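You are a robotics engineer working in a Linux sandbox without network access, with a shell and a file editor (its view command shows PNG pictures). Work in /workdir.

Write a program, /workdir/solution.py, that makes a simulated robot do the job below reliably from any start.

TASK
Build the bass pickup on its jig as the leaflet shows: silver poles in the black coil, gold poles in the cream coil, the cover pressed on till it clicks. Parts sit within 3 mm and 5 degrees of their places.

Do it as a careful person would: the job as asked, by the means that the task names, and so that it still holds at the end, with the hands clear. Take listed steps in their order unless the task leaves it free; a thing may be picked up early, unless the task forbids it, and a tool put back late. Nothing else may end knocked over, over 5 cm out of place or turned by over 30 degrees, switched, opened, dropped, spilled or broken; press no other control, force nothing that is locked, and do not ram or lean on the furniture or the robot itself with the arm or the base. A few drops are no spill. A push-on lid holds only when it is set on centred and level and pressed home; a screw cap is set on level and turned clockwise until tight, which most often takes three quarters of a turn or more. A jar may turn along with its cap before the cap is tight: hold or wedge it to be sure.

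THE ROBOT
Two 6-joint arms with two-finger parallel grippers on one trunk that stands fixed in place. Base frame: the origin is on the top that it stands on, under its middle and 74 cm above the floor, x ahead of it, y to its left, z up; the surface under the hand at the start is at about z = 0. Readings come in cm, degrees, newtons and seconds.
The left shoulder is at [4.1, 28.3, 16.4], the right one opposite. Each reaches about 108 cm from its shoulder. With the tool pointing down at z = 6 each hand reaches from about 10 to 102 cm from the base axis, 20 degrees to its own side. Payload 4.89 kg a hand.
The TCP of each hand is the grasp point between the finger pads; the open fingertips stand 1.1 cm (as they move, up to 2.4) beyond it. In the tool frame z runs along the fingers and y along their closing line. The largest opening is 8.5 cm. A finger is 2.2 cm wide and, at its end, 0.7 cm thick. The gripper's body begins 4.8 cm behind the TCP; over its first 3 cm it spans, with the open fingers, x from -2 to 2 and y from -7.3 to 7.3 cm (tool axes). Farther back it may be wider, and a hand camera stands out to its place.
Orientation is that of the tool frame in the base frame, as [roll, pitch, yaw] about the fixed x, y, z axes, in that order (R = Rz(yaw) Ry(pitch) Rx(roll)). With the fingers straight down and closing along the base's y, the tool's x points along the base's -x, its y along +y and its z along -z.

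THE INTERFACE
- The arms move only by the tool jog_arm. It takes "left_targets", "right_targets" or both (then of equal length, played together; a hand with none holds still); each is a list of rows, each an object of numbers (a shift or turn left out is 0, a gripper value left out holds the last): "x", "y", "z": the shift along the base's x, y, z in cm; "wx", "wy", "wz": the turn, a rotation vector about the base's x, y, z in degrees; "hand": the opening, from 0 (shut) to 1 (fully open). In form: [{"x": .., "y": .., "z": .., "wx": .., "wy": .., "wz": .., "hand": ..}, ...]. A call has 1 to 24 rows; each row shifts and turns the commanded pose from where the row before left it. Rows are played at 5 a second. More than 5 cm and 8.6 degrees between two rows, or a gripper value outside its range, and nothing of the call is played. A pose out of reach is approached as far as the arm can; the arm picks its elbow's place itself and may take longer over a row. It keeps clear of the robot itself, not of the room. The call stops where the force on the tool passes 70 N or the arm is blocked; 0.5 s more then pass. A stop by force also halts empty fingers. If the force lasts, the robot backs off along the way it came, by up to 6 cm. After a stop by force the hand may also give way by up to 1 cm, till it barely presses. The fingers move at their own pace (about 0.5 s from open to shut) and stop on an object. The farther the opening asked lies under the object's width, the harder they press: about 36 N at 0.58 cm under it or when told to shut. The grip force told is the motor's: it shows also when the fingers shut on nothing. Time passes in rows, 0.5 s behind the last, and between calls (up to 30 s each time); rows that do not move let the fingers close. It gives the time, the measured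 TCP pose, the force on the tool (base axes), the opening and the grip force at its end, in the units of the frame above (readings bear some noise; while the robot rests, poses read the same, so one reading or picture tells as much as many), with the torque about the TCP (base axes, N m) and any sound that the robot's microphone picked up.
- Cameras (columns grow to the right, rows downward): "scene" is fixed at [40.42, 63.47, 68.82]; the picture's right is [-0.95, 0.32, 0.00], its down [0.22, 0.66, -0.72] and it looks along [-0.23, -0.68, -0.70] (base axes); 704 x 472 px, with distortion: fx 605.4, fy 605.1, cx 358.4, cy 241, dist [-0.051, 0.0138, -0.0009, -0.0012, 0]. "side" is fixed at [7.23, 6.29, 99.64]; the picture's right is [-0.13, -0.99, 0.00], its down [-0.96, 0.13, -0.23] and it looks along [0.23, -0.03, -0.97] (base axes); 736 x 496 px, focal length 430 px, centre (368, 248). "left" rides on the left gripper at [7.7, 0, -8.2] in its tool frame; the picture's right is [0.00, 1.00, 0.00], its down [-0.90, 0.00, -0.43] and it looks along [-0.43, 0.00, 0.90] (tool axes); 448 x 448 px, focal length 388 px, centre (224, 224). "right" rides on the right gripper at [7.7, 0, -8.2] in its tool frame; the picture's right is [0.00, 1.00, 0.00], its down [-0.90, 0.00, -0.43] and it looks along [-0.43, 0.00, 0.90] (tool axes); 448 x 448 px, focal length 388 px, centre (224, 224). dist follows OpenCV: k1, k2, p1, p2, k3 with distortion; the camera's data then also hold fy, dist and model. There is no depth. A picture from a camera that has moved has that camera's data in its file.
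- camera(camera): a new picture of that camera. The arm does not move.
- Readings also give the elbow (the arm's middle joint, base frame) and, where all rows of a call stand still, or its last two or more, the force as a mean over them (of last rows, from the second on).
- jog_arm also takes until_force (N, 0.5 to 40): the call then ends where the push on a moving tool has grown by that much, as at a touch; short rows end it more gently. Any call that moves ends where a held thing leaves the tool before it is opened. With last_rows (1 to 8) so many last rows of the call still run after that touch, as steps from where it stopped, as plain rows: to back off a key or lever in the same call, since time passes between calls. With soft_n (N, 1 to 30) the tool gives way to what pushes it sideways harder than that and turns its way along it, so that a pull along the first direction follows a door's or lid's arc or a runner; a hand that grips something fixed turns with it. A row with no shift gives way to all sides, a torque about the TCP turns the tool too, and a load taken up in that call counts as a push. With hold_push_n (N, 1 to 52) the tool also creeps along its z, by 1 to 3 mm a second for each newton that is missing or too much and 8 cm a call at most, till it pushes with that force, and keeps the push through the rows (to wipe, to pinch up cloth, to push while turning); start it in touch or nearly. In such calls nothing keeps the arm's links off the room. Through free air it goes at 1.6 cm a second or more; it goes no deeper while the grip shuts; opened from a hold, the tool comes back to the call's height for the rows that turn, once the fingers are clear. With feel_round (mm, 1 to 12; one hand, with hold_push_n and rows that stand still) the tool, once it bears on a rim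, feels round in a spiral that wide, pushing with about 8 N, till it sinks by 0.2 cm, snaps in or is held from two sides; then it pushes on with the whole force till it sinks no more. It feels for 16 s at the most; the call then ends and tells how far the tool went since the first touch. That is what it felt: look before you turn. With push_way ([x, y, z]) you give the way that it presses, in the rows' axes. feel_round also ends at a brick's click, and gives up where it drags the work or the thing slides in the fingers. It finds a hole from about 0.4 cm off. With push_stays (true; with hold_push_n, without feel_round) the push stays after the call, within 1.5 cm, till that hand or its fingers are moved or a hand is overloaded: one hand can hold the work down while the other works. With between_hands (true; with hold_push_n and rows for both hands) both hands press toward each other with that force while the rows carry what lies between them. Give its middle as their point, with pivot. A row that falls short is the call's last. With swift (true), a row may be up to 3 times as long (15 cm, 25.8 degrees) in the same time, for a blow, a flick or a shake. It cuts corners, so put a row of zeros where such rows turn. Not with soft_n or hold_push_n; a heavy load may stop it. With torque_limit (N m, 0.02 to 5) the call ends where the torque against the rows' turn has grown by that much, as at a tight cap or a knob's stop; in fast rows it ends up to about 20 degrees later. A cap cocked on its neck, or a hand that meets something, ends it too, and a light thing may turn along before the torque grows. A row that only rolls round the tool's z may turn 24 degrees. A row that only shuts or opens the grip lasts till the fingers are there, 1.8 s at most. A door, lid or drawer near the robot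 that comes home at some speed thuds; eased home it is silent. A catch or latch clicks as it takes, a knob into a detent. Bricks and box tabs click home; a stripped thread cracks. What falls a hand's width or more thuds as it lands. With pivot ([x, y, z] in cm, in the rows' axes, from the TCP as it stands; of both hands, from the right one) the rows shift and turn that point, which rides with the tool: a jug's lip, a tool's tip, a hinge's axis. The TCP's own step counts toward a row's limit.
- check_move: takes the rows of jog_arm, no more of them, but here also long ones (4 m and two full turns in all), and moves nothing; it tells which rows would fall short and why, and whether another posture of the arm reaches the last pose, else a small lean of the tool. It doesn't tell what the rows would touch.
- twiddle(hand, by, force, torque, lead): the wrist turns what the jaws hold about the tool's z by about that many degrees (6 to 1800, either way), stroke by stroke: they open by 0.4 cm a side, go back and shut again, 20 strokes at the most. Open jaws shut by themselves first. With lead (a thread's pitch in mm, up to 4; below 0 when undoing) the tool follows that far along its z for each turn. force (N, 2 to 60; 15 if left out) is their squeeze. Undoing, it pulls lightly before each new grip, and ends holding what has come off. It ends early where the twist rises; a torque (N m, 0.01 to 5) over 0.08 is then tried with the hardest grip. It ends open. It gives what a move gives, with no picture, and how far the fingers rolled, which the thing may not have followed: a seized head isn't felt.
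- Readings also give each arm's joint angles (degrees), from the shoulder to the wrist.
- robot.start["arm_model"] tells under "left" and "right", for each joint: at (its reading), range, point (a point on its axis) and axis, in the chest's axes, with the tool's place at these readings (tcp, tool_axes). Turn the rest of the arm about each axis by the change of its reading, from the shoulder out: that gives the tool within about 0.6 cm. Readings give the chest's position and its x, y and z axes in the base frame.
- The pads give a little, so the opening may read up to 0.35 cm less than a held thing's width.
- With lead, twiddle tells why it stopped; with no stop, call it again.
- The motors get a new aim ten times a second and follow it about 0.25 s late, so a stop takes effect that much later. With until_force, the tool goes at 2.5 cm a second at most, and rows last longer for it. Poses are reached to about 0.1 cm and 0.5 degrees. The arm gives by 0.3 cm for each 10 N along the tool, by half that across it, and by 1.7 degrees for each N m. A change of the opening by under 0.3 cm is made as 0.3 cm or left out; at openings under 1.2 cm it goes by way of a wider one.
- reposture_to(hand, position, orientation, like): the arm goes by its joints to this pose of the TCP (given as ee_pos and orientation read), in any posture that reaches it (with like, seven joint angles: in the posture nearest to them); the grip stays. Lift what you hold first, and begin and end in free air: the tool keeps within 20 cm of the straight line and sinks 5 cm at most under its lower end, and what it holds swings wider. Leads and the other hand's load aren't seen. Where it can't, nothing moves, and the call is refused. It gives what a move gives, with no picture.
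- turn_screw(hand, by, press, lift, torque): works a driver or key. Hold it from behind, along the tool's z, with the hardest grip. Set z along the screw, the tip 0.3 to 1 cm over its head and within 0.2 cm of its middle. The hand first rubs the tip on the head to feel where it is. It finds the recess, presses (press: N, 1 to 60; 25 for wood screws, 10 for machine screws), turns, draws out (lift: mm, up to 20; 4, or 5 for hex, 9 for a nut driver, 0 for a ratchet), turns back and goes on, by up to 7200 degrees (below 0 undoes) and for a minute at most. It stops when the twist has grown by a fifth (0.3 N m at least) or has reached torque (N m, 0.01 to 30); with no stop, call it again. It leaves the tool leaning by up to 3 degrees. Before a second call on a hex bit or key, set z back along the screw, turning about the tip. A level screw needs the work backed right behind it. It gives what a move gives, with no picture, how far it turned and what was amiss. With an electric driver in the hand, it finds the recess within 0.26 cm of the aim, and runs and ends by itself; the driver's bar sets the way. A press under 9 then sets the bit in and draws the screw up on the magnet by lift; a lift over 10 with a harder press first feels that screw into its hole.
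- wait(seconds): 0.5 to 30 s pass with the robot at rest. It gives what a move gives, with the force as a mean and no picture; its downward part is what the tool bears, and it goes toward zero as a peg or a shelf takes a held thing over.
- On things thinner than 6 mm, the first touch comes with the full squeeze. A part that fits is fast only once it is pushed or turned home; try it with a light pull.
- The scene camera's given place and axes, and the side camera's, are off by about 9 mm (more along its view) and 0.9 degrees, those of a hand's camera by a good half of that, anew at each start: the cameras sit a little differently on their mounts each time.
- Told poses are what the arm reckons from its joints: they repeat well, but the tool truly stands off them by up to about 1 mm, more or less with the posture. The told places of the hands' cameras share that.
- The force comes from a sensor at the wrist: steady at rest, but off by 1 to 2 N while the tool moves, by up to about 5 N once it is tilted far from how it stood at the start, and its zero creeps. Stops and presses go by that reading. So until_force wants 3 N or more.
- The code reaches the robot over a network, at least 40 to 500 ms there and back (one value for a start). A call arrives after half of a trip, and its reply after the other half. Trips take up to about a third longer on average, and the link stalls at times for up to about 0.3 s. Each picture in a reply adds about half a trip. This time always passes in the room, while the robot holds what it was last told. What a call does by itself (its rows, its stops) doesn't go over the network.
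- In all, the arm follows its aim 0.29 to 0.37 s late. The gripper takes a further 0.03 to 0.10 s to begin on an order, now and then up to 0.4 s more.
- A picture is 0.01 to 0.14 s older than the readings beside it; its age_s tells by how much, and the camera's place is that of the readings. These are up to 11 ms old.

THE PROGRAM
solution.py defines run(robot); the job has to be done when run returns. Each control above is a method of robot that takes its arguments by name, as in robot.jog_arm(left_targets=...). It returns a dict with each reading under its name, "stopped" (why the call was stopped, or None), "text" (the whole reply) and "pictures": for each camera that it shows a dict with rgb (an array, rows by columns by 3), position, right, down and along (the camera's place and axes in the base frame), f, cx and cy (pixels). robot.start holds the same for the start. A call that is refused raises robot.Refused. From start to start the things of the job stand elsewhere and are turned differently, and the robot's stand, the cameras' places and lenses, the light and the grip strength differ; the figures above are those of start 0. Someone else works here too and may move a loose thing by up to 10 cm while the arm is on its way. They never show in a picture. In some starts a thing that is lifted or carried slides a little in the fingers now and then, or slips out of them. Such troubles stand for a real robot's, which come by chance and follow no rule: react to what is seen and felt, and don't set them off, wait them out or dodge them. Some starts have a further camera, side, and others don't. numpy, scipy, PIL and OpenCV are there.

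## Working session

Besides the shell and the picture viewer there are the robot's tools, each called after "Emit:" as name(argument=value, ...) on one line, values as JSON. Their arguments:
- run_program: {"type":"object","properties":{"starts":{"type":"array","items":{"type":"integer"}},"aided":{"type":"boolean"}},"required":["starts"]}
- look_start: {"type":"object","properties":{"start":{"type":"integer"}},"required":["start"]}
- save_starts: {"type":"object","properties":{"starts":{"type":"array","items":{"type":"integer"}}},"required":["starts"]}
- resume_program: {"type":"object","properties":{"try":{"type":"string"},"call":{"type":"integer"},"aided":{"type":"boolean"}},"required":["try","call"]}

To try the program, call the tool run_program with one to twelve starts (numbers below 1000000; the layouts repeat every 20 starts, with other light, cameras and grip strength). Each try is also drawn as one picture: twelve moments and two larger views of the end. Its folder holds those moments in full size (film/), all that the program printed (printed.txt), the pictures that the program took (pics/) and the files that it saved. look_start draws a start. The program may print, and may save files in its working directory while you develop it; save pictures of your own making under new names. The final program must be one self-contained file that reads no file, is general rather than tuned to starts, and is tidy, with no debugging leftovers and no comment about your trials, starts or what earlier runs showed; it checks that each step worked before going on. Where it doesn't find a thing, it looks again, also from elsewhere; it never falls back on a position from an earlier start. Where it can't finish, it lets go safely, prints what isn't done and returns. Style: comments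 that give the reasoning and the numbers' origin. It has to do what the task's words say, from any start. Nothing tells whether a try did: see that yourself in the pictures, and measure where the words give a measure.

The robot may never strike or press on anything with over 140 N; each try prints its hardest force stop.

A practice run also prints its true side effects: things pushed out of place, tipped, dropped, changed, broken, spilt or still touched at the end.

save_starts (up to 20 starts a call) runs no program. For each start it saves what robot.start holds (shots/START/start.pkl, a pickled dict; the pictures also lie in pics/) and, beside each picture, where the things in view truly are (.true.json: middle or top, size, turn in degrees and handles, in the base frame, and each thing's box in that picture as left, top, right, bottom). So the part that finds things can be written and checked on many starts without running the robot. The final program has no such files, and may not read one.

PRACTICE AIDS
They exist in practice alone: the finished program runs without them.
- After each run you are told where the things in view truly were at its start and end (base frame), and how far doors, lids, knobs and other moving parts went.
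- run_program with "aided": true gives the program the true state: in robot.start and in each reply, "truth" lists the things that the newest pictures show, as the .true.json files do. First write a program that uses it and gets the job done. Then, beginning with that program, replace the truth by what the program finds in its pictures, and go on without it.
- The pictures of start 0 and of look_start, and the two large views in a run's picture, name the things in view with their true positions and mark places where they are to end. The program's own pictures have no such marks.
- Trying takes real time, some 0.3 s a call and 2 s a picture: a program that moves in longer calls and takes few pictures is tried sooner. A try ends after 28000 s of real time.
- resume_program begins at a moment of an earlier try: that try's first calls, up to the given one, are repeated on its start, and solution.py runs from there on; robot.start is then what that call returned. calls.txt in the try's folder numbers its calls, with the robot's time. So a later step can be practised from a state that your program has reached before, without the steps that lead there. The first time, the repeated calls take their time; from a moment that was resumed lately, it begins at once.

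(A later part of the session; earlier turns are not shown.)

View /workdir/dev/end033.png

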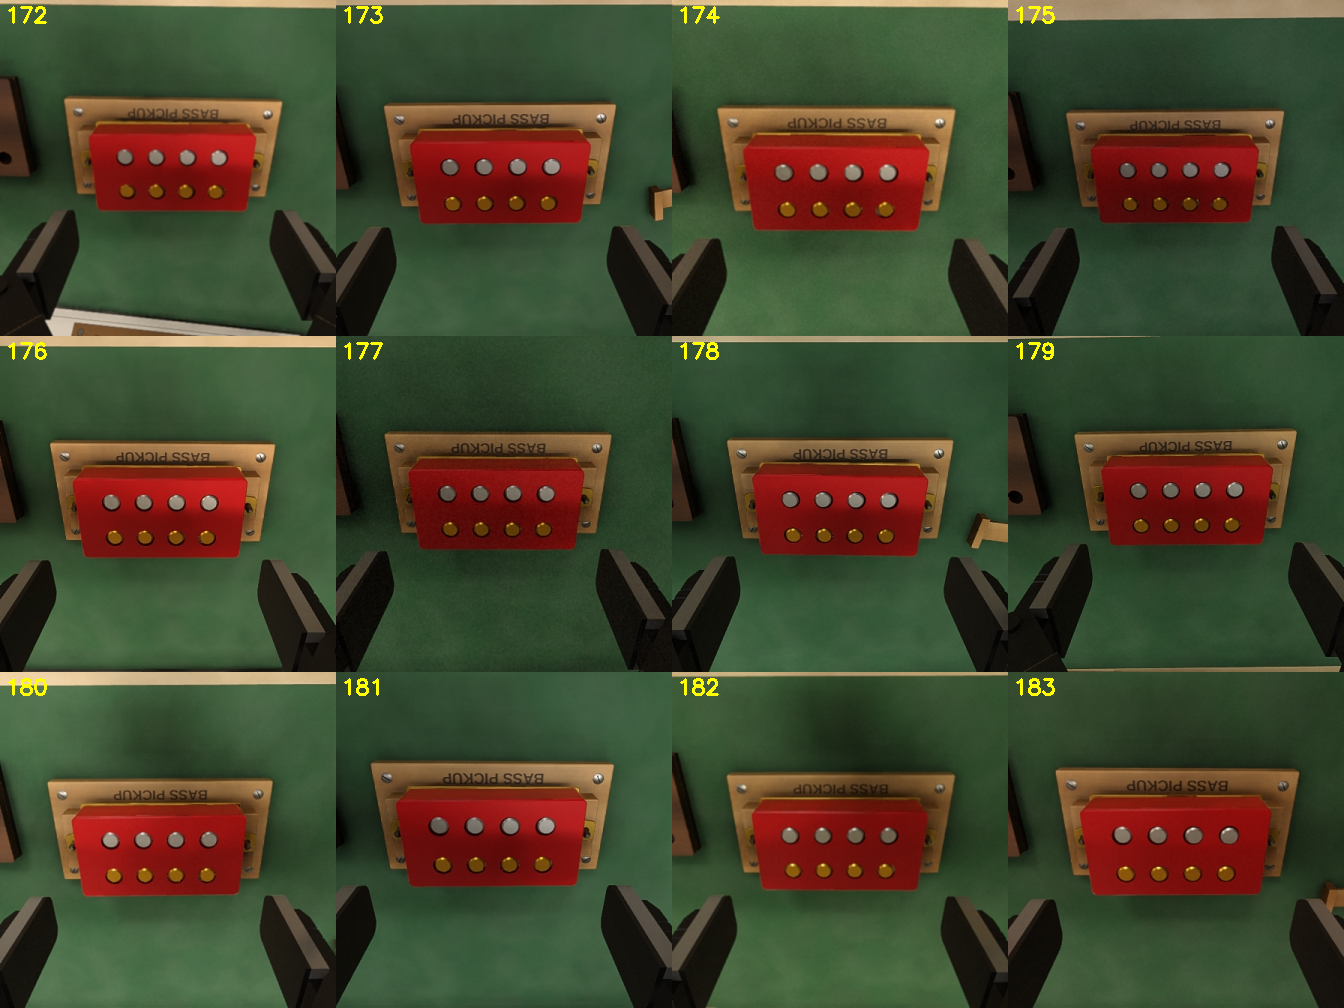

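```bash
cd /workdir && python - <<'EOF'
import cv2, numpy as np
rows=[]
for s,ns in {'172':['160_left','163_left','188_left'],'180':['154_left','158_left','182_left']}.items():
    t=[]
    for n in ns:
        im=cv2.imread(f'runs/033_start{s}/pics/{n}.png'); cv2.putText(im,s+' '+n,(5,22),0,0.7,(0,255,255),2); t.append(im)
    rows.append(np.hstack(t))
cv2.imwrite('dev/mag033.png',np.vstack(rows))
EOF
cat runs/033_start*/printed.txt; for d in runs/033_start*; do cmp $d/solution.py solution.py; done; sed -n 620,1200p solution.py
```

```text
The pickup is built and its cover has clicked.
The pickup is built and its cover has clicked.
Setback: the black coil slipped out.
The pickup is built and its cover has clicked.
Setback: the fingers touched something beside the black coil.
The pickup is built and its cover has clicked.
Setback: the silver pole isn't where it was.
The pickup is built and its cover has clicked.
Setback: the silver pole isn't where it was.
The pickup is built and its cover has clicked.
The pickup is built and its cover has clicked.
Setback: the silver pole isn't where it was.
The pickup is built and its cover has clicked.
The pickup is built and its cover has clicked.
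Setback: the silver pole isn't where it was.
The pickup is built and its cover has clicked.
The pickup is built and its cover has clicked.
The pickup is built and its cover has clicked.
        # Seen from straight above, a top glares white; so the yellowest view decides.
        tops = np.array([colour_at(carry(T, shape.spots), [view], solids) for view in views])
        tops = tops[tops[:, 0] > (0.5 if len(views) > 1 else 0.15)]  # from close by it may mirror the dark hand
        if not len(tops):
            return None
        # From close by, silver stays under 0.2 and gold over 1.0; the bench's wood lies between.
        warmth = np.log(tops[:, 0] / tops[:, 2]).max()
        return "gold pole" if warmth > 0.7 else "silver pole" if warmth < 0.35 or len(views) > 1 else None
    colour = colour_at(carry(T, shape.spots), views, solids)
    red, green, blue = colour
    if shape is COVER:
        return "cover" if red > 1.7 * max(green, blue) else None
    if shape is COIL:
        return "black coil" if colour.max() < 0.7 else "cream coil" if colour.min() > 0.7 else None
    if shape is MAGNET:
        return "magnet" if saturation(colour) < 0.25 and 0.25 < green < 1.1 else None
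    return "plate"


# For each shape: the height it comes at, how many to look for, and the agreement that true ones reach.
SOUGHT = [(COVER, 0, 1, 0.7), (RACK, 0, 1, 0.75), (COIL, 0, 2, 0.68), (MAGNET, REST_TOP, 1, 0.7),
          (PLATE_REST, 0, 1, 0.75), (POLE, 0, 10, 0.6)]


def showing(views, T):
    return [view for view in views if view.inside(view.project(T[:3, 3]), margin=-30)]


def find_upright(views, area, known):
    """The things that stand upright in the area, apart from those that are known already."""
    found = []
    for shape, height, most, enough in SOUGHT:
        # Any round spot can pass for a pole from afar, so only those that were seen close count as found.
        count, tries = sum(thing.shape is shape and (thing.seen_close or shape is not POLE) for thing in known), 0
        for guess in proposals(shape, views, area, pose(z=height)) if count < most else []:
            # The plate may lie over one of the larger things, and these may lie over a rest.
            others = [thing for thing in known + found
                      if shape is POLE or thing.shape not in (PLATE, PLATE_REST, MAGNET_REST)]
            seen_in, pieces = showing(views, guess), [guess @ pose(*solid.mean(0)) for solid in shape.boxes]
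            if not seen_in or any(thing.covers(piece, 1.1 if thing.shape is POLE else 0.55)
                                  for thing in others for piece in pieces):
                continue
            solids = [thing.solid for thing in known + found if apart(thing.pose, guess) < 16]
            T, quality = fit(shape, guess, seen_in, FLAT if shape is POLE else LEVEL, solids, reach=4)
            # The arm knows the bench's height better than the pictures do.
            base = height if T[2, 3] > height / 2 else 0
            name = quality > enough and abs(T[2, 3] - base) < 0.4 and name_by_colour(shape, T, seen_in, solids)
            if name and tilt_of(T) < 2:
                found.append(Thing(name, shape, raised(T, base - T[2, 3]), quality))
                count += 1
            tries += 1
            if count == most or tries > most + 12:
                break
    return found


def find_bars(views, area, ground):
    """Poles that lie on their side on the ground of this height, clearest first.

    A lying pole mirrors its surroundings and has a streak of glare, so its edges mislead. But its
    tint differs from that on all four sides of it, in light as in shadow.
    """
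    cells, _, colours = bench_map(views, ground + 0.65, area)  # between its axis and its top
    logs = cv2.GaussianBlur(np.log(colours + 0.03).astype(np.float32), (0, 0), 1.0)
    tints = logs - 0.85 * logs.mean(2, keepdims=True)
    sides = list(itertools.product((-0.6, 0, 0.6), (0.65, -0.65)))
    inside, outside = [(-0.9, 0), (0.9, 0)] + [(x, 0) for x, _ in sides], [(-1.3, 0), (1.3, 0)] + sides

    def tint_at(yaw, x, y):
        dx, dy, _ = carry(pose(yaw=yaw), [x, y, 0]) / CELL
        return cv2.warpAffine(tints, np.array([[1, 0, -dy], [0, 1, -dx]]), tints.shape[1::-1],
                              borderMode=cv2.BORDER_REPLICATE)

    best, best_yaw = np.zeros(tints.shape[:2]), np.zeros(tints.shape[:2])
    for yaw in range(0, 180, 6):
        inner, outer = (np.array([tint_at(yaw, *spot) for spot in spots]) for spots in (inside, outside))
        steps = np.linalg.norm(inner - outer, axis=3)
        uneven = np.linalg.norm(inner - inner.mean(0), axis=3).max(0)
        # The weakest side tells whether it is a bar at all, the mean of all sides where its middle is.
        score = np.sqrt(np.maximum(steps.min(0) - uneven, 0) * steps.mean(0))
        best_yaw[score > best] = yaw
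        best = np.maximum(best, score)
    found = []
    for i, j in peaks(best, 2.0, 0.12):  # the faintest is silver on the bench's wood, at 0.15 to 0.25
        red, green, blue = logs[i, j]
        # Silver is plain white and gold yellow; the bench's wood lies between them, 0.25 to 0.4 warm.
        silver = red - blue < 0.17 and abs(red - green) < 0.1 and green > -0.4
        gold = red - blue > 0.5 and 0.05 < red - green < 0.4 and green > -0.7
        # A thing's own edges can mimic a bar: one on top must be twice as clear, or whiter than the cream coil.
        if (silver or gold) and (ground < 0.1 or best[i, j] > 0.25 or red - blue < 0.03):
            T = pose(*cells[i, j, :2], ground + POLE_WIDTH / 2, best_yaw[i, j] + 90, roll=90) @ pose(z=-1.1)
            found.append(Thing("silver pole" if silver else "gold pole", POLE, T))
    return found


def find_strayed_poles(views, area, known):
    """Poles that lie on their side, on the bench or on top of a thing, or that stand on top of one."""
    x0, x1, y0, y1 = area
    poles, solids = find_bars(views, area, 0), [thing.solid for thing in known]
    for thing in known:
        ground = thing.pose[2, 3] + thing.shape.boxes[0][1, 2]
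        if thing.shape.size[0] < 5 or thing.shape.size[2] > 4 or thing.lying:
            continue
        if not (x0 < thing.pose[0, 3] < x1 and y0 < thing.pose[1, 3] < y1):
            continue
        patch = around(thing.pose, 8.5)
        on_top = find_bars(views, patch, ground)
        for guess in proposals(POLE, views, patch, pose(z=ground))[:12]:
            seen_in = showing(views, guess)
            T, quality = fit(POLE, guess, seen_in, FLAT, solids, reach=4) if len(seen_in) > 1 else (guess, 0)
            name = quality > 0.75 and name_by_colour(POLE, T, seen_in, solids)
            on_top += [Thing(name, POLE, T)] if name else []
        poles += [pole for pole in on_top if thing.covers(pole.middle, 0)]
    found = []
    for pole in poles:
        if distance_to(carry(pole.pose, np.outer([0.4, 1.1, 1.8], UP)), solids) > 0.3:
            found.append(pole)
            solids.append(pole.solid)
    return found


def about_middle(shape, T):
    return pose(z=shape.size[2] / 2) @ T @ pose(z=-shape.size[2] / 2)


def clearance(points, solids):
    """How far the points are from the bench or a thing; below 0 if they are sunk into one."""
    return min(points[:, 2].min(), distance_to(points, solids))


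def fit_askew(shape, guess, views, solids):
    if shape is not MAGNET:
        return fit(shape, guess, views, FREE, solids)
    # The magnet's edges lie so close together that they hardly show its roll and its height.
    # It is kept flat or on edge, and let down onto what bears it.
    T, quality = fit(shape, guess, views, FREE * [1, 1, 1, 0.06, 1, 1], solids, reach=4)
    points = carry(T, shape.skin)
    drop = min(points[:, 2].min(), max(distance_to(points, solids), 0))
    return raised(T, -drop) if drop < 0.4 else T, quality


def find_askew(name, shape, views, area, known):
    """One of the larger parts, which may lean on something, lie on it, or lie on its side. A list of one or none."""
    solids = [thing.solid for thing in known]
    bearers = [thing.solid for thing in known if thing.name != "leaflet"]

    def plausible(T, slack):
        """Whether it has its colour, and is on the bench or on a thing but sunk into neither."""
        points, seen_in = carry(T, shape.skin), showing(views, T)
        # A coil on its side shows its winding, which is alike in both; and the plate may hide what bears it.
        return (seen_in and (shape is COIL and abs(T[2, 2]) < 0.8 or name_by_colour(shape, T, seen_in) == name)
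                and clearance(points, solids) > -slack
                and clearance(points, bearers) < slack + (2.2 if shape is PLATE else 0))

    def ranked(guesses):
        fits = [fit_askew(shape, T, showing(views, T), solids) for T in guesses]
        return sorted((result for result in fits if plausible(result[0], 0.4)), key=lambda result: -result[1])

    def best_fit(lies):
        guesses = []
        # The things on the bench offer ledges up to the finished pickup's height.
        for lie, ledge in itertools.product(lies, (0, 1.1, 2.3, 3.4, 4.5)):
            # Any straight edge looks somewhat like the magnet, so it may come far down the list.
            likely = (T for T in proposals(shape, views, area, raised(lie, ledge))[:80] if plausible(T, 1.5))
            guesses += itertools.islice(likely, 8 if shape is MAGNET else 3)
        best = ranked(guesses)[:3]
        tilts = [pose(pitch=12 * s) for s in SIGNS] + [pose(roll=18 * s) for s in SIGNS if shape is not MAGNET]
        best += ranked([T @ about_middle(shape, tilt) for T, _ in best for tilt in tilts])
        return max(best, key=lambda result: result[1], default=(None, 0))

    _, width, height = shape.size
    sides, overturned = {PLATE: (), COVER: SIGNS}.get(shape, (1,)), about_middle(shape, pose(roll=180))
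    T, quality = best_fit([pose()] + [pose(0, s * height / 2, width / 2, roll=90 * s) for s in sides])
    if shape not in (PLATE, COVER):  # the others are alike above and below
        T = T @ overturned if quality and T[2, 2] < 0 else T
    elif quality < 0.7:
        # On its back it shows only its outline, which fits an upright one too: so that is tried last.
        T, quality = best_fit([overturned])
    if quality < 0.7:
        return []
    thing = Thing(name, shape, T, quality)
    thing.views = showing(views, T)
    return [thing]
# ---------------------------------------------------------------- the arms

class Unfinished(Exception):
    """The job can't go on; the text says why."""


class Setback(Exception):
    """Something went wrong that a fresh look and another try may put right."""


FULL_GAP = 8.5
FINGERS_DOWN = np.diag([-1.0, 1.0, -1.0, 1.0])  # at yaw 0 the camera is on the robot's side
CAMERA_AT, CAMERA_ALONG = np.array([7.7, 0.0, -8.1]), np.array([-0.43, 0.0, 0.90])
# From the arm model: the wrist is this far behind the TCP, and this far inside the arm's plane.
WRIST_BACK, WRIST_ASIDE = 24.2, 13.4
AHEAD, AWAY = 20, 130  # swings for parking: clear of the work, and clear of the bench round the arm's own base
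PARKING_HEIGHT = 34    # the fingertips are then 6 cm over the leaflet
BEAR = 0.3             # commanded this far into the work, the hand bears on it with about 8 N


def tool_pose(position, yaw, lean=0.0):
    """Fingers down; a positive lean swings them away from the camera, which then looks flatter."""
    return pose(*position, yaw, -lean) @ FINGERS_DOWN


def viewpoint(target, distance, yaw, lean):
    """The tool's pose from which the camera looks at the target. A lean of -25 looks straight down."""
    turn = tool_pose([0, 0, 0], yaw, lean)
    return tool_pose(np.asarray(target) - carry(turn, CAMERA_AT + distance * CAMERA_ALONG), yaw, lean)


def backed_off(tool, distance):
    return tool @ pose(z=-distance)


@functools.lru_cache
def hand_skin(gap):
    """The hand's outside in the tool frame: fingers, knuckles, body, camera and the block opposite it."""
    fingers = finger_boxes(gap)
    body = [box(1.2, 6.4 + gap / 9, -8.5, -5.5), box(3.8, 4.0, -22, -7.8),
            box(1.8, 1.5, -11, -7.5, (8.4, 0)), box(1.0, 1.5, -11, -7, (-4.3, 0))]
    return np.vstack([skin(fingers[:4], 0.6), skin(fingers[4:] + body, 2.0)])


class Hand:
    """One arm with its gripper and camera."""

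    def __init__(self, robot, side):
        self.robot, self.side = robot, side
        self.outward = 1 if side == "left" else -1
        self.base = np.array(robot.start["arm_model"][side]["point"][0][:2])
        self.heard = ""
        self.read(robot.start)
        self.lens = Lens(robot.camera(camera=side)["pictures"][side], self.tool)
        self.aim = self.tool                # the commanded pose, which rows start from
        self.thing, self.held = None, None  # what it holds, and that thing's pose in the tool frame

    def read(self, reply):
        self.reply = reply
        roll, pitch, yaw = reply[self.side + "_orientation"]
        self.tool = pose(*reply[self.side + "_ee_pos"], yaw, pitch, roll)
        self.gap = reply[self.side + "_finger_gap"]
        self.force = np.array(reply[self.side + "_force"])
        self.heard += str(reply.get("heard", ""))

    @property
    def outside(self):
        """Points all over the hand and what it holds, in the tool frame."""
        points = hand_skin(round(self.gap, 1))
        return np.vstack([points, carry(self.held, self.thing.shape.skin)]) if self.thing else points

    # ------------------------------------------------------------ the arm's posture

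    def heading(self, tool):
        """Where the arm points for this pose of the tool."""
        x, y = backed_off(tool, WRIST_BACK)[:2, 3] - self.base
        return np.degrees(np.arctan2(y, x) + self.outward * np.arcsin(min(WRIST_ASIDE / np.hypot(x, y), 1)))

    def twist(self, tool):
        """About the last joint's angle for this pose; its range is +-175 degrees."""
        return wrap(yaw_of(tool @ FINGERS_DOWN) - self.heading(tool))

    def wrist(self, tool):
        """The middles of the wrist's three housings, each about 5 cm in radius."""
        across = pose(yaw=self.heading(tool))[:3, 1]
        back = np.cross(across, tool[:3, 2])
        last = backed_off(tool, WRIST_BACK)[:3, 3]
        first = last + 10 * back / np.linalg.norm(back)
        return np.array([last, first, first + self.outward * WRIST_ASIDE * across])
< truncated lines 291-309 >
...ed else None

    # ------------------------------------------------------------ moving

    def rows(self, path, step, turn):
        """(row, pose) pairs from the commanded pose along the path; yaw and lean change evenly."""
        rows, last = [], self.aim
        for goal in path:
            start = last
            yaws = np.array([self.heading(T) + self.twist(T) for T in (start, goal)])
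            leans = [step_of(pose(yaw=-yaw) @ T @ FINGERS_DOWN)[3:] for T, yaw in zip((start, goal), yaws)]
            angle = abs(yaws[1] - yaws[0]) + np.degrees(np.linalg.norm(leans[1] - leans[0]))
            n = int(np.ceil(max(np.linalg.norm(goal[:3, 3] - start[:3, 3]) / step, angle / turn) - 1e-3))
            for k in range(1, n + 1):
                mix = np.array([1 - k / n, k / n])
                T = pose(*mix @ [start[:3, 3], goal[:3, 3]], mix @ yaws)
                T = T @ nudge(np.r_[0, 0, 0, mix @ leans]) @ FINGERS_DOWN
                # The robot takes rows to two decimals; following suit keeps the errors from adding up.
                change = np.r_[T[:3, 3] - last[:3, 3], np.degrees(step_of(T @ inv(last))[3:])].round(2)
                T[:3, 3] = last[:3, 3] + change[:3]
                T[:3, :3] = Rotation.from_rotvec(change[3:], degrees=True).as_matrix() @ last[:3, :3]
                rows.append((dict(zip(("x", "y", "z", "wx", "wy", "wz"), change.tolist())), T))
                last = T
        return rows

    def can_follow(self, path):
        rows = [row for row, _ in self.rows(path, 18.0, 45.0)]
        if not 0 < len(rows) <= 24:
            return not rows
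        return "every row is in reach" in self.robot.check_move(**{self.side + "_targets": rows})["text"]

    def jog(self, rows, **options):
        """Plays the rows. Returns why the arm stopped early, or None."""
        for first in range(0, len(rows), 24):
            batch = rows[first:first + 24]
            self.read(self.robot.jog_arm(**{self.side + "_targets": [row for row, _ in batch]}, **options))
            self.aim, stopped = batch[-1][1], self.reply["stopped"]
            off = np.linalg.norm((self.aim - self.tool)[:3, 3])
            # With nothing pushing on it, the tool is within 0.1 cm of where it is commanded to.
            if stopped or "out of reach" in self.reply["text"] or off > 0.2 and np.linalg.norm(self.force) < 3:
                self.aim = self.tool
            if off > 1.5 and "feel_round" not in options:
                stopped = stopped or "it fell short"
            if self.thing and (self.gap < 0.25 or "left the tool" in str(stopped)):
                raise Setback(f"the {self.lose().name} slipped out")
            if stopped:
                return stopped
        return None

    def move(self, *path, step=4.0, gap=None):
        # A still row at the end lets the arm settle: a picture is up to 0.14 s older than its pose.
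        rows = self.rows(path, min(step, 2.5) if self.thing else step, 8.0)
        rows.append(({}, rows[-1][1] if rows else self.aim))
        if gap is not None:
            rows[0][0]["hand"] = gap / FULL_GAP
        stopped = self.jog(rows)
        if stopped:
            raise Setback(f"the {self.side} arm stopped: {stopped}")

    def swing_to(self, swing):
        if abs(swing - self.swing) > 2:
            self.move(*map(self.parking, np.linspace(self.swing, swing, 7)))

    def probe(self, shift, force=5):
        """Creeps along the shift until it touches with this force. Returns whether it did."""
        start = self.aim
        rows = self.rows([shifted(start, shift)], 0.2, 8.0)
        stopped = rows and self.jog(rows + [({}, rows[-1][1])], until_force=force)
        if stopped and "row's line" in stopped:
            self.aim = shifted(start, shift * ((self.tool - start)[:3, 3] @ shift) / (shift @ shift))
        return bool(stopped)

    def lower(self, height):
        """Goes straight down until it bears on something, or the TCP is at this height.

        A touch backs off by a varying amount. So the arm, which gives 0.3 cm for 10 N, is then
        commanded a little further: that reads the true height, and takes a part over a chamfer.
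        """
        for _ in range(4):
            if self.aim[2, 3] < height + 0.05 or not self.probe((height - self.aim[2, 3]) * UP):
                break
            self.move(raised(self.aim, -BEAR))
            if self.tool[2, 3] - self.aim[2, 3] > BEAR / 2:
                break

    def ease(self):
        """Takes the push off."""
        self.move(raised(self.aim, self.tool[2, 3] - self.aim[2, 3] + 0.05))

    def feel(self):
        """Feels 3 mm round for the opening under what the hand holds, and pushes it in."""
        if not self.jog([({}, self.aim)] * 2, hold_push_n=8, feel_round=3, push_way=[0, 0, -1]):
            # The search ran out with its push still on. Off the work, the tool shows where it is commanded to.
            self.aim = self.tool
            self.move(raised(self.aim, 0.5))
            self.aim = self.tool

    # ------------------------------------------------------------ fingers and camera

    def set_gap(self, gap):
        self.jog([({"hand": min(gap / FULL_GAP, 1.0)}, self.aim)])

    def lose(self):
        thing, self.thing = self.thing, None
        thing.pose = self.tool @ self.held
        return thing

    def let_go(self, spare):
        """Opens by so much and draws back along the fingers; where the arm can't, straight up."""
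        if self.thing:
            self.lose()
        self.set_gap(self.gap + spare)
        back = [backed_off(self.aim, 1.5), backed_off(self.aim, 4.5)]
        self.move(*back if self.can_follow(back) else [raised(self.aim, 4.5)], step=1.0)

    def look(self):
        return View(self.robot.camera(camera=self.side)["pictures"][self.side], self.lens, self.tool, self.gap)


# ---------------------------------------------------------------- what is on the bench


class Bench:
    """The two hands, and every thing's place as last seen."""

    def __init__(self, robot):
        self.hands = [Hand(robot, "left"), Hand(robot, "right")]
        self.tall = [Thing("mast", MAST, pose())]  # things that paths must go round
        self.arm_bases = [Thing("arm base", ARM_BASE, pose(*hand.base)) for hand in self.hands]
        self.built = []                            # the jig and the parts on it
        self.loose = []
        self.failed_grips = []                     # tool poses that are better not tried again
        self.working = self.hands[0]               # the hand that the other has last made way for

    @property
    def jig(self):
        return self.built[0]

    @property
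    def tall_solids(self):
        return [thing.solid for thing in self.tall]

    def solids(self, near, left_out):
        return [thing.solid for thing in self.built + self.loose
                if thing is not left_out and apart(thing.pose, near) < 20]

    def on_the_work(self, thing):
        return thing.pose[2, 3] > JIG_TOP and self.jig.covers(thing.middle, 0)

    def other(self, hand):
        return self.hands[1 - self.hands.index(hand)]

    # ------------------------------------------------------------ getting about

    def room_from_tall(self, hand, tool, points):
        """check_move keeps the wrist off the mast, which is part of the robot, but not off the leaflet."""
        tall = self.tall_solids
        return min(distance_to(carry(tool, points), tall), distance_to(hand.wrist(tool), tall[1:]) - 6)

    def route(self, hand, goal, *onward):
        """A path over everything low and round everything tall that the arm can follow, or None."""
        points = hand.outside
        # The finished pickup is 4.8 cm tall.
        height = max([4.8] + [thing.outside[:, 2].max() for thing in self.loose]) + 1.2
        first, last = (raised(T, max(0, height - carry(T, points)[:, 2].min())) for T in (hand.aim, goal))
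        if hand.thing:  # a part that is turned on the way would dip below a slanting path
            first[2, 3] = last[2, 3] = max(first[2, 3], last[2, 3])
        # Between x = 21 and 32 the hand can spin freely: its camera stands out by 10 cm.
        free_first, free_last = (pose(x=np.clip(T[0, 3], 21, 32) - T[0, 3]) @ T for T in (first, last))
        middle = [pose(28 - T[0, 3], -T[1, 3]) @ T for T in (first, last)]
        # Leaving or entering a tight place is fine; the way between must be no tighter.
        least = min([2.0] + [self.room_from_tall(hand, T, points) - 0.3 for T in (hand.aim, goal)])
        for between in [], [free_first, free_last], [free_first, *middle, free_last]:
            path = [first, *between, last, goal]
            if (all(self.room_from_tall(hand, T, points) >= least for _, T in hand.rows(path, 2.0, 12.0))
                    and hand.can_follow([*path, *onward])):
                return path
        return None

    def park(self, hand):
        if hand.swing is None:
            hand.move(*self.route(hand, hand.parking(AHEAD)) or [raised(hand.aim, 10), hand.parking(AHEAD)])

    def make_way(self, hand, goal):
        """Parks the other arm, right round where the goal is near its base, and brings this one back."""
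        self.working, other = hand, self.other(hand)
        self.park(other)
        if np.linalg.norm(goal[:2, 3] - other.base) < 32:
            other.swing_to(AWAY)
        if hand.swing:
            hand.swing_to(AHEAD)

    # ------------------------------------------------------------ looking

    def views_from(self, hand, places, most=None):
        """Pictures from those of the places that the open hand can get to."""
        views = []
        for place in places:
            if len(views) != most and self.room_from_tall(hand, place, hand_skin(FULL_GAP)) > 1.5:
                self.make_way(hand, place)
                if hand.gap < FULL_GAP - 0.5:
                    hand.set_gap(FULL_GAP)
                path = self.route(hand, place)
                if path:
                    hand.move(*path)
                    views.append(hand.look())
        return views

    def wide_views(self, hand, shift=0.0):
        """Four pictures from 32 cm up, 37 cm square, that overlap by half."""
        return self.views_from(hand, [viewpoint([x + shift, (y + shift) * hand.outward, 0], 32, 0, -22)
                                      for x, y in [(38, 27), (20, 27), (38, 9), (22, 4)]])

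    def rear_view(self, hand, shift=0.0):
        """The strip beside the mast, seen from in front."""
        return self.views_from(hand, [viewpoint([6, (15 + shift) * hand.outward, 0], 32, -170 * hand.outward, -5)])

    def locate_jig(self, hand, views):
        """The jig's rough pose, from one picture, the likeliest first: they don't yet agree with each other."""
        for shift in 0.0, 4.0, -4.0:
            for view in reversed(self.wide_views(hand, shift) if shift else views):
                jig = find_jig(view, (5, 45, -25, 30))
                if jig is not None:
                    return jig
        raise Unfinished("the jig wasn't found")

    def calibrate(self, hand, wide_views):
        """Finds the jig, and from views all round it how this hand's camera sits and tints."""
        rough = self.jig.pose if self.built else self.locate_jig(hand, wide_views)
        for distance in 19.5, 23.0:
            # Turning the hand shows a sideways error of the mount, leaning it an error in depth.
            turns = [(90, 15), (0, -15), (-90, 15), (-90, -25), (-175, 0)]
            views = self.views_from(hand, [viewpoint(carry(rough, 2 * UP), distance, yaw * hand.outward, lean)
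                                           for yaw, lean in turns])
            jig, quality = find_mount(hand.lens, views, rough)
            if quality > 0.8 and len(views) > 3:
                break
        else:
            raise Unfinished(f"the {hand.side} camera's pictures of the jig don't agree")
        # Only views from other places can tell a roll of the camera from a turn of the jig.
        jig, quality = fit(JIG, jig, views + wide_views, JIG_LEEWAY, reach=10, lens=hand.lens)
        # Under white light the jig's wood has 1.27 times its green in red and 0.69 in blue.
        hand.lens.balance = np.array([1.27, 1.0, 0.69]) / colour_at(carry(jig, JIG.spots), views + wide_views)
        # The jig's y is made to point to its lettered side, whose brightness varies the more.
        strips = [carry(jig, grid(np.arange(-3, 3, 0.05), s * np.array([2.8, 3.0, 3.2]), 0.9)) for s in SIGNS]
        busy = [np.mean([view.sample(view.project(strip)[None])[0, :, 1].std() for view in views]) for strip in strips]
        self.built = [Thing("jig", JIG, jig @ pose(yaw=180 * np.argmax(busy)))]

    @property
    def area(self):
        """This station's part of the bench. The next one's pole-like small parts begin 36 cm left of the jig."""
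        y = self.jig.pose[1, 3]
        return -8, 56, y - 44, y + 35

    def get_ready(self):
        # The hands may start just behind the leaflet's top, which is yet to be found: they rise and pass over it.
        for hand in self.hands:
            hand.move(raised(hand.aim, max(0, PARKING_HEIGHT - hand.aim[2, 3])))
            self.park(hand)
        views = []
        for hand in self.hands:
            wide = self.wide_views(hand)
            self.calibrate(hand, wide)
            views += wide + self.rear_view(hand)
        self.tall += filter(None, [find_leaflet(views, (-6, 60, -40, 40))])
        self.take_stock(views, self.area)

    def take_stock(self, views, area, missed=None):
        """Finds the loose parts in the area anew; the missed one also if it has fallen over."""
        x0, x1, y0, y1 = area
        old = [thing for thing in self.loose if thing.shape not in (RACK, PLATE_REST, MAGNET_REST)
               and x0 + 2 < thing.pose[0, 3] < x1 - 2 and y0 + 2 < thing.pose[1, 3] < y1 - 2]
        self.loose = [thing for thing in self.loose if thing not in old]
        found = []

        def known():
            return self.tall + self.arm_bases + self.built + self.loose + found

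        if all(thing.shape is not PLATE for thing in known()):  # it mostly leans on another part
            found += find_askew("plate", PLATE, views, area, known())
        found += [thing for thing in find_upright(views, area, known())
                  if thing.shape is not POLE or thing.pose[1, 3] < self.area[3]]
        if missed and missed.shape is POLE:
            found += find_strayed_poles(views, area, known())
        elif missed:
            # A part on its side can pass for a poorly seen upright one.
            vague = [thing for thing in found if thing.name == missed.name and thing.quality < 0.87]
            found = [thing for thing in found if thing not in vague]
            if all(thing.name != missed.name for thing in known()):
                found += find_askew(missed.name, missed.shape, views, area, known()) or vague
        for thing in found:
```

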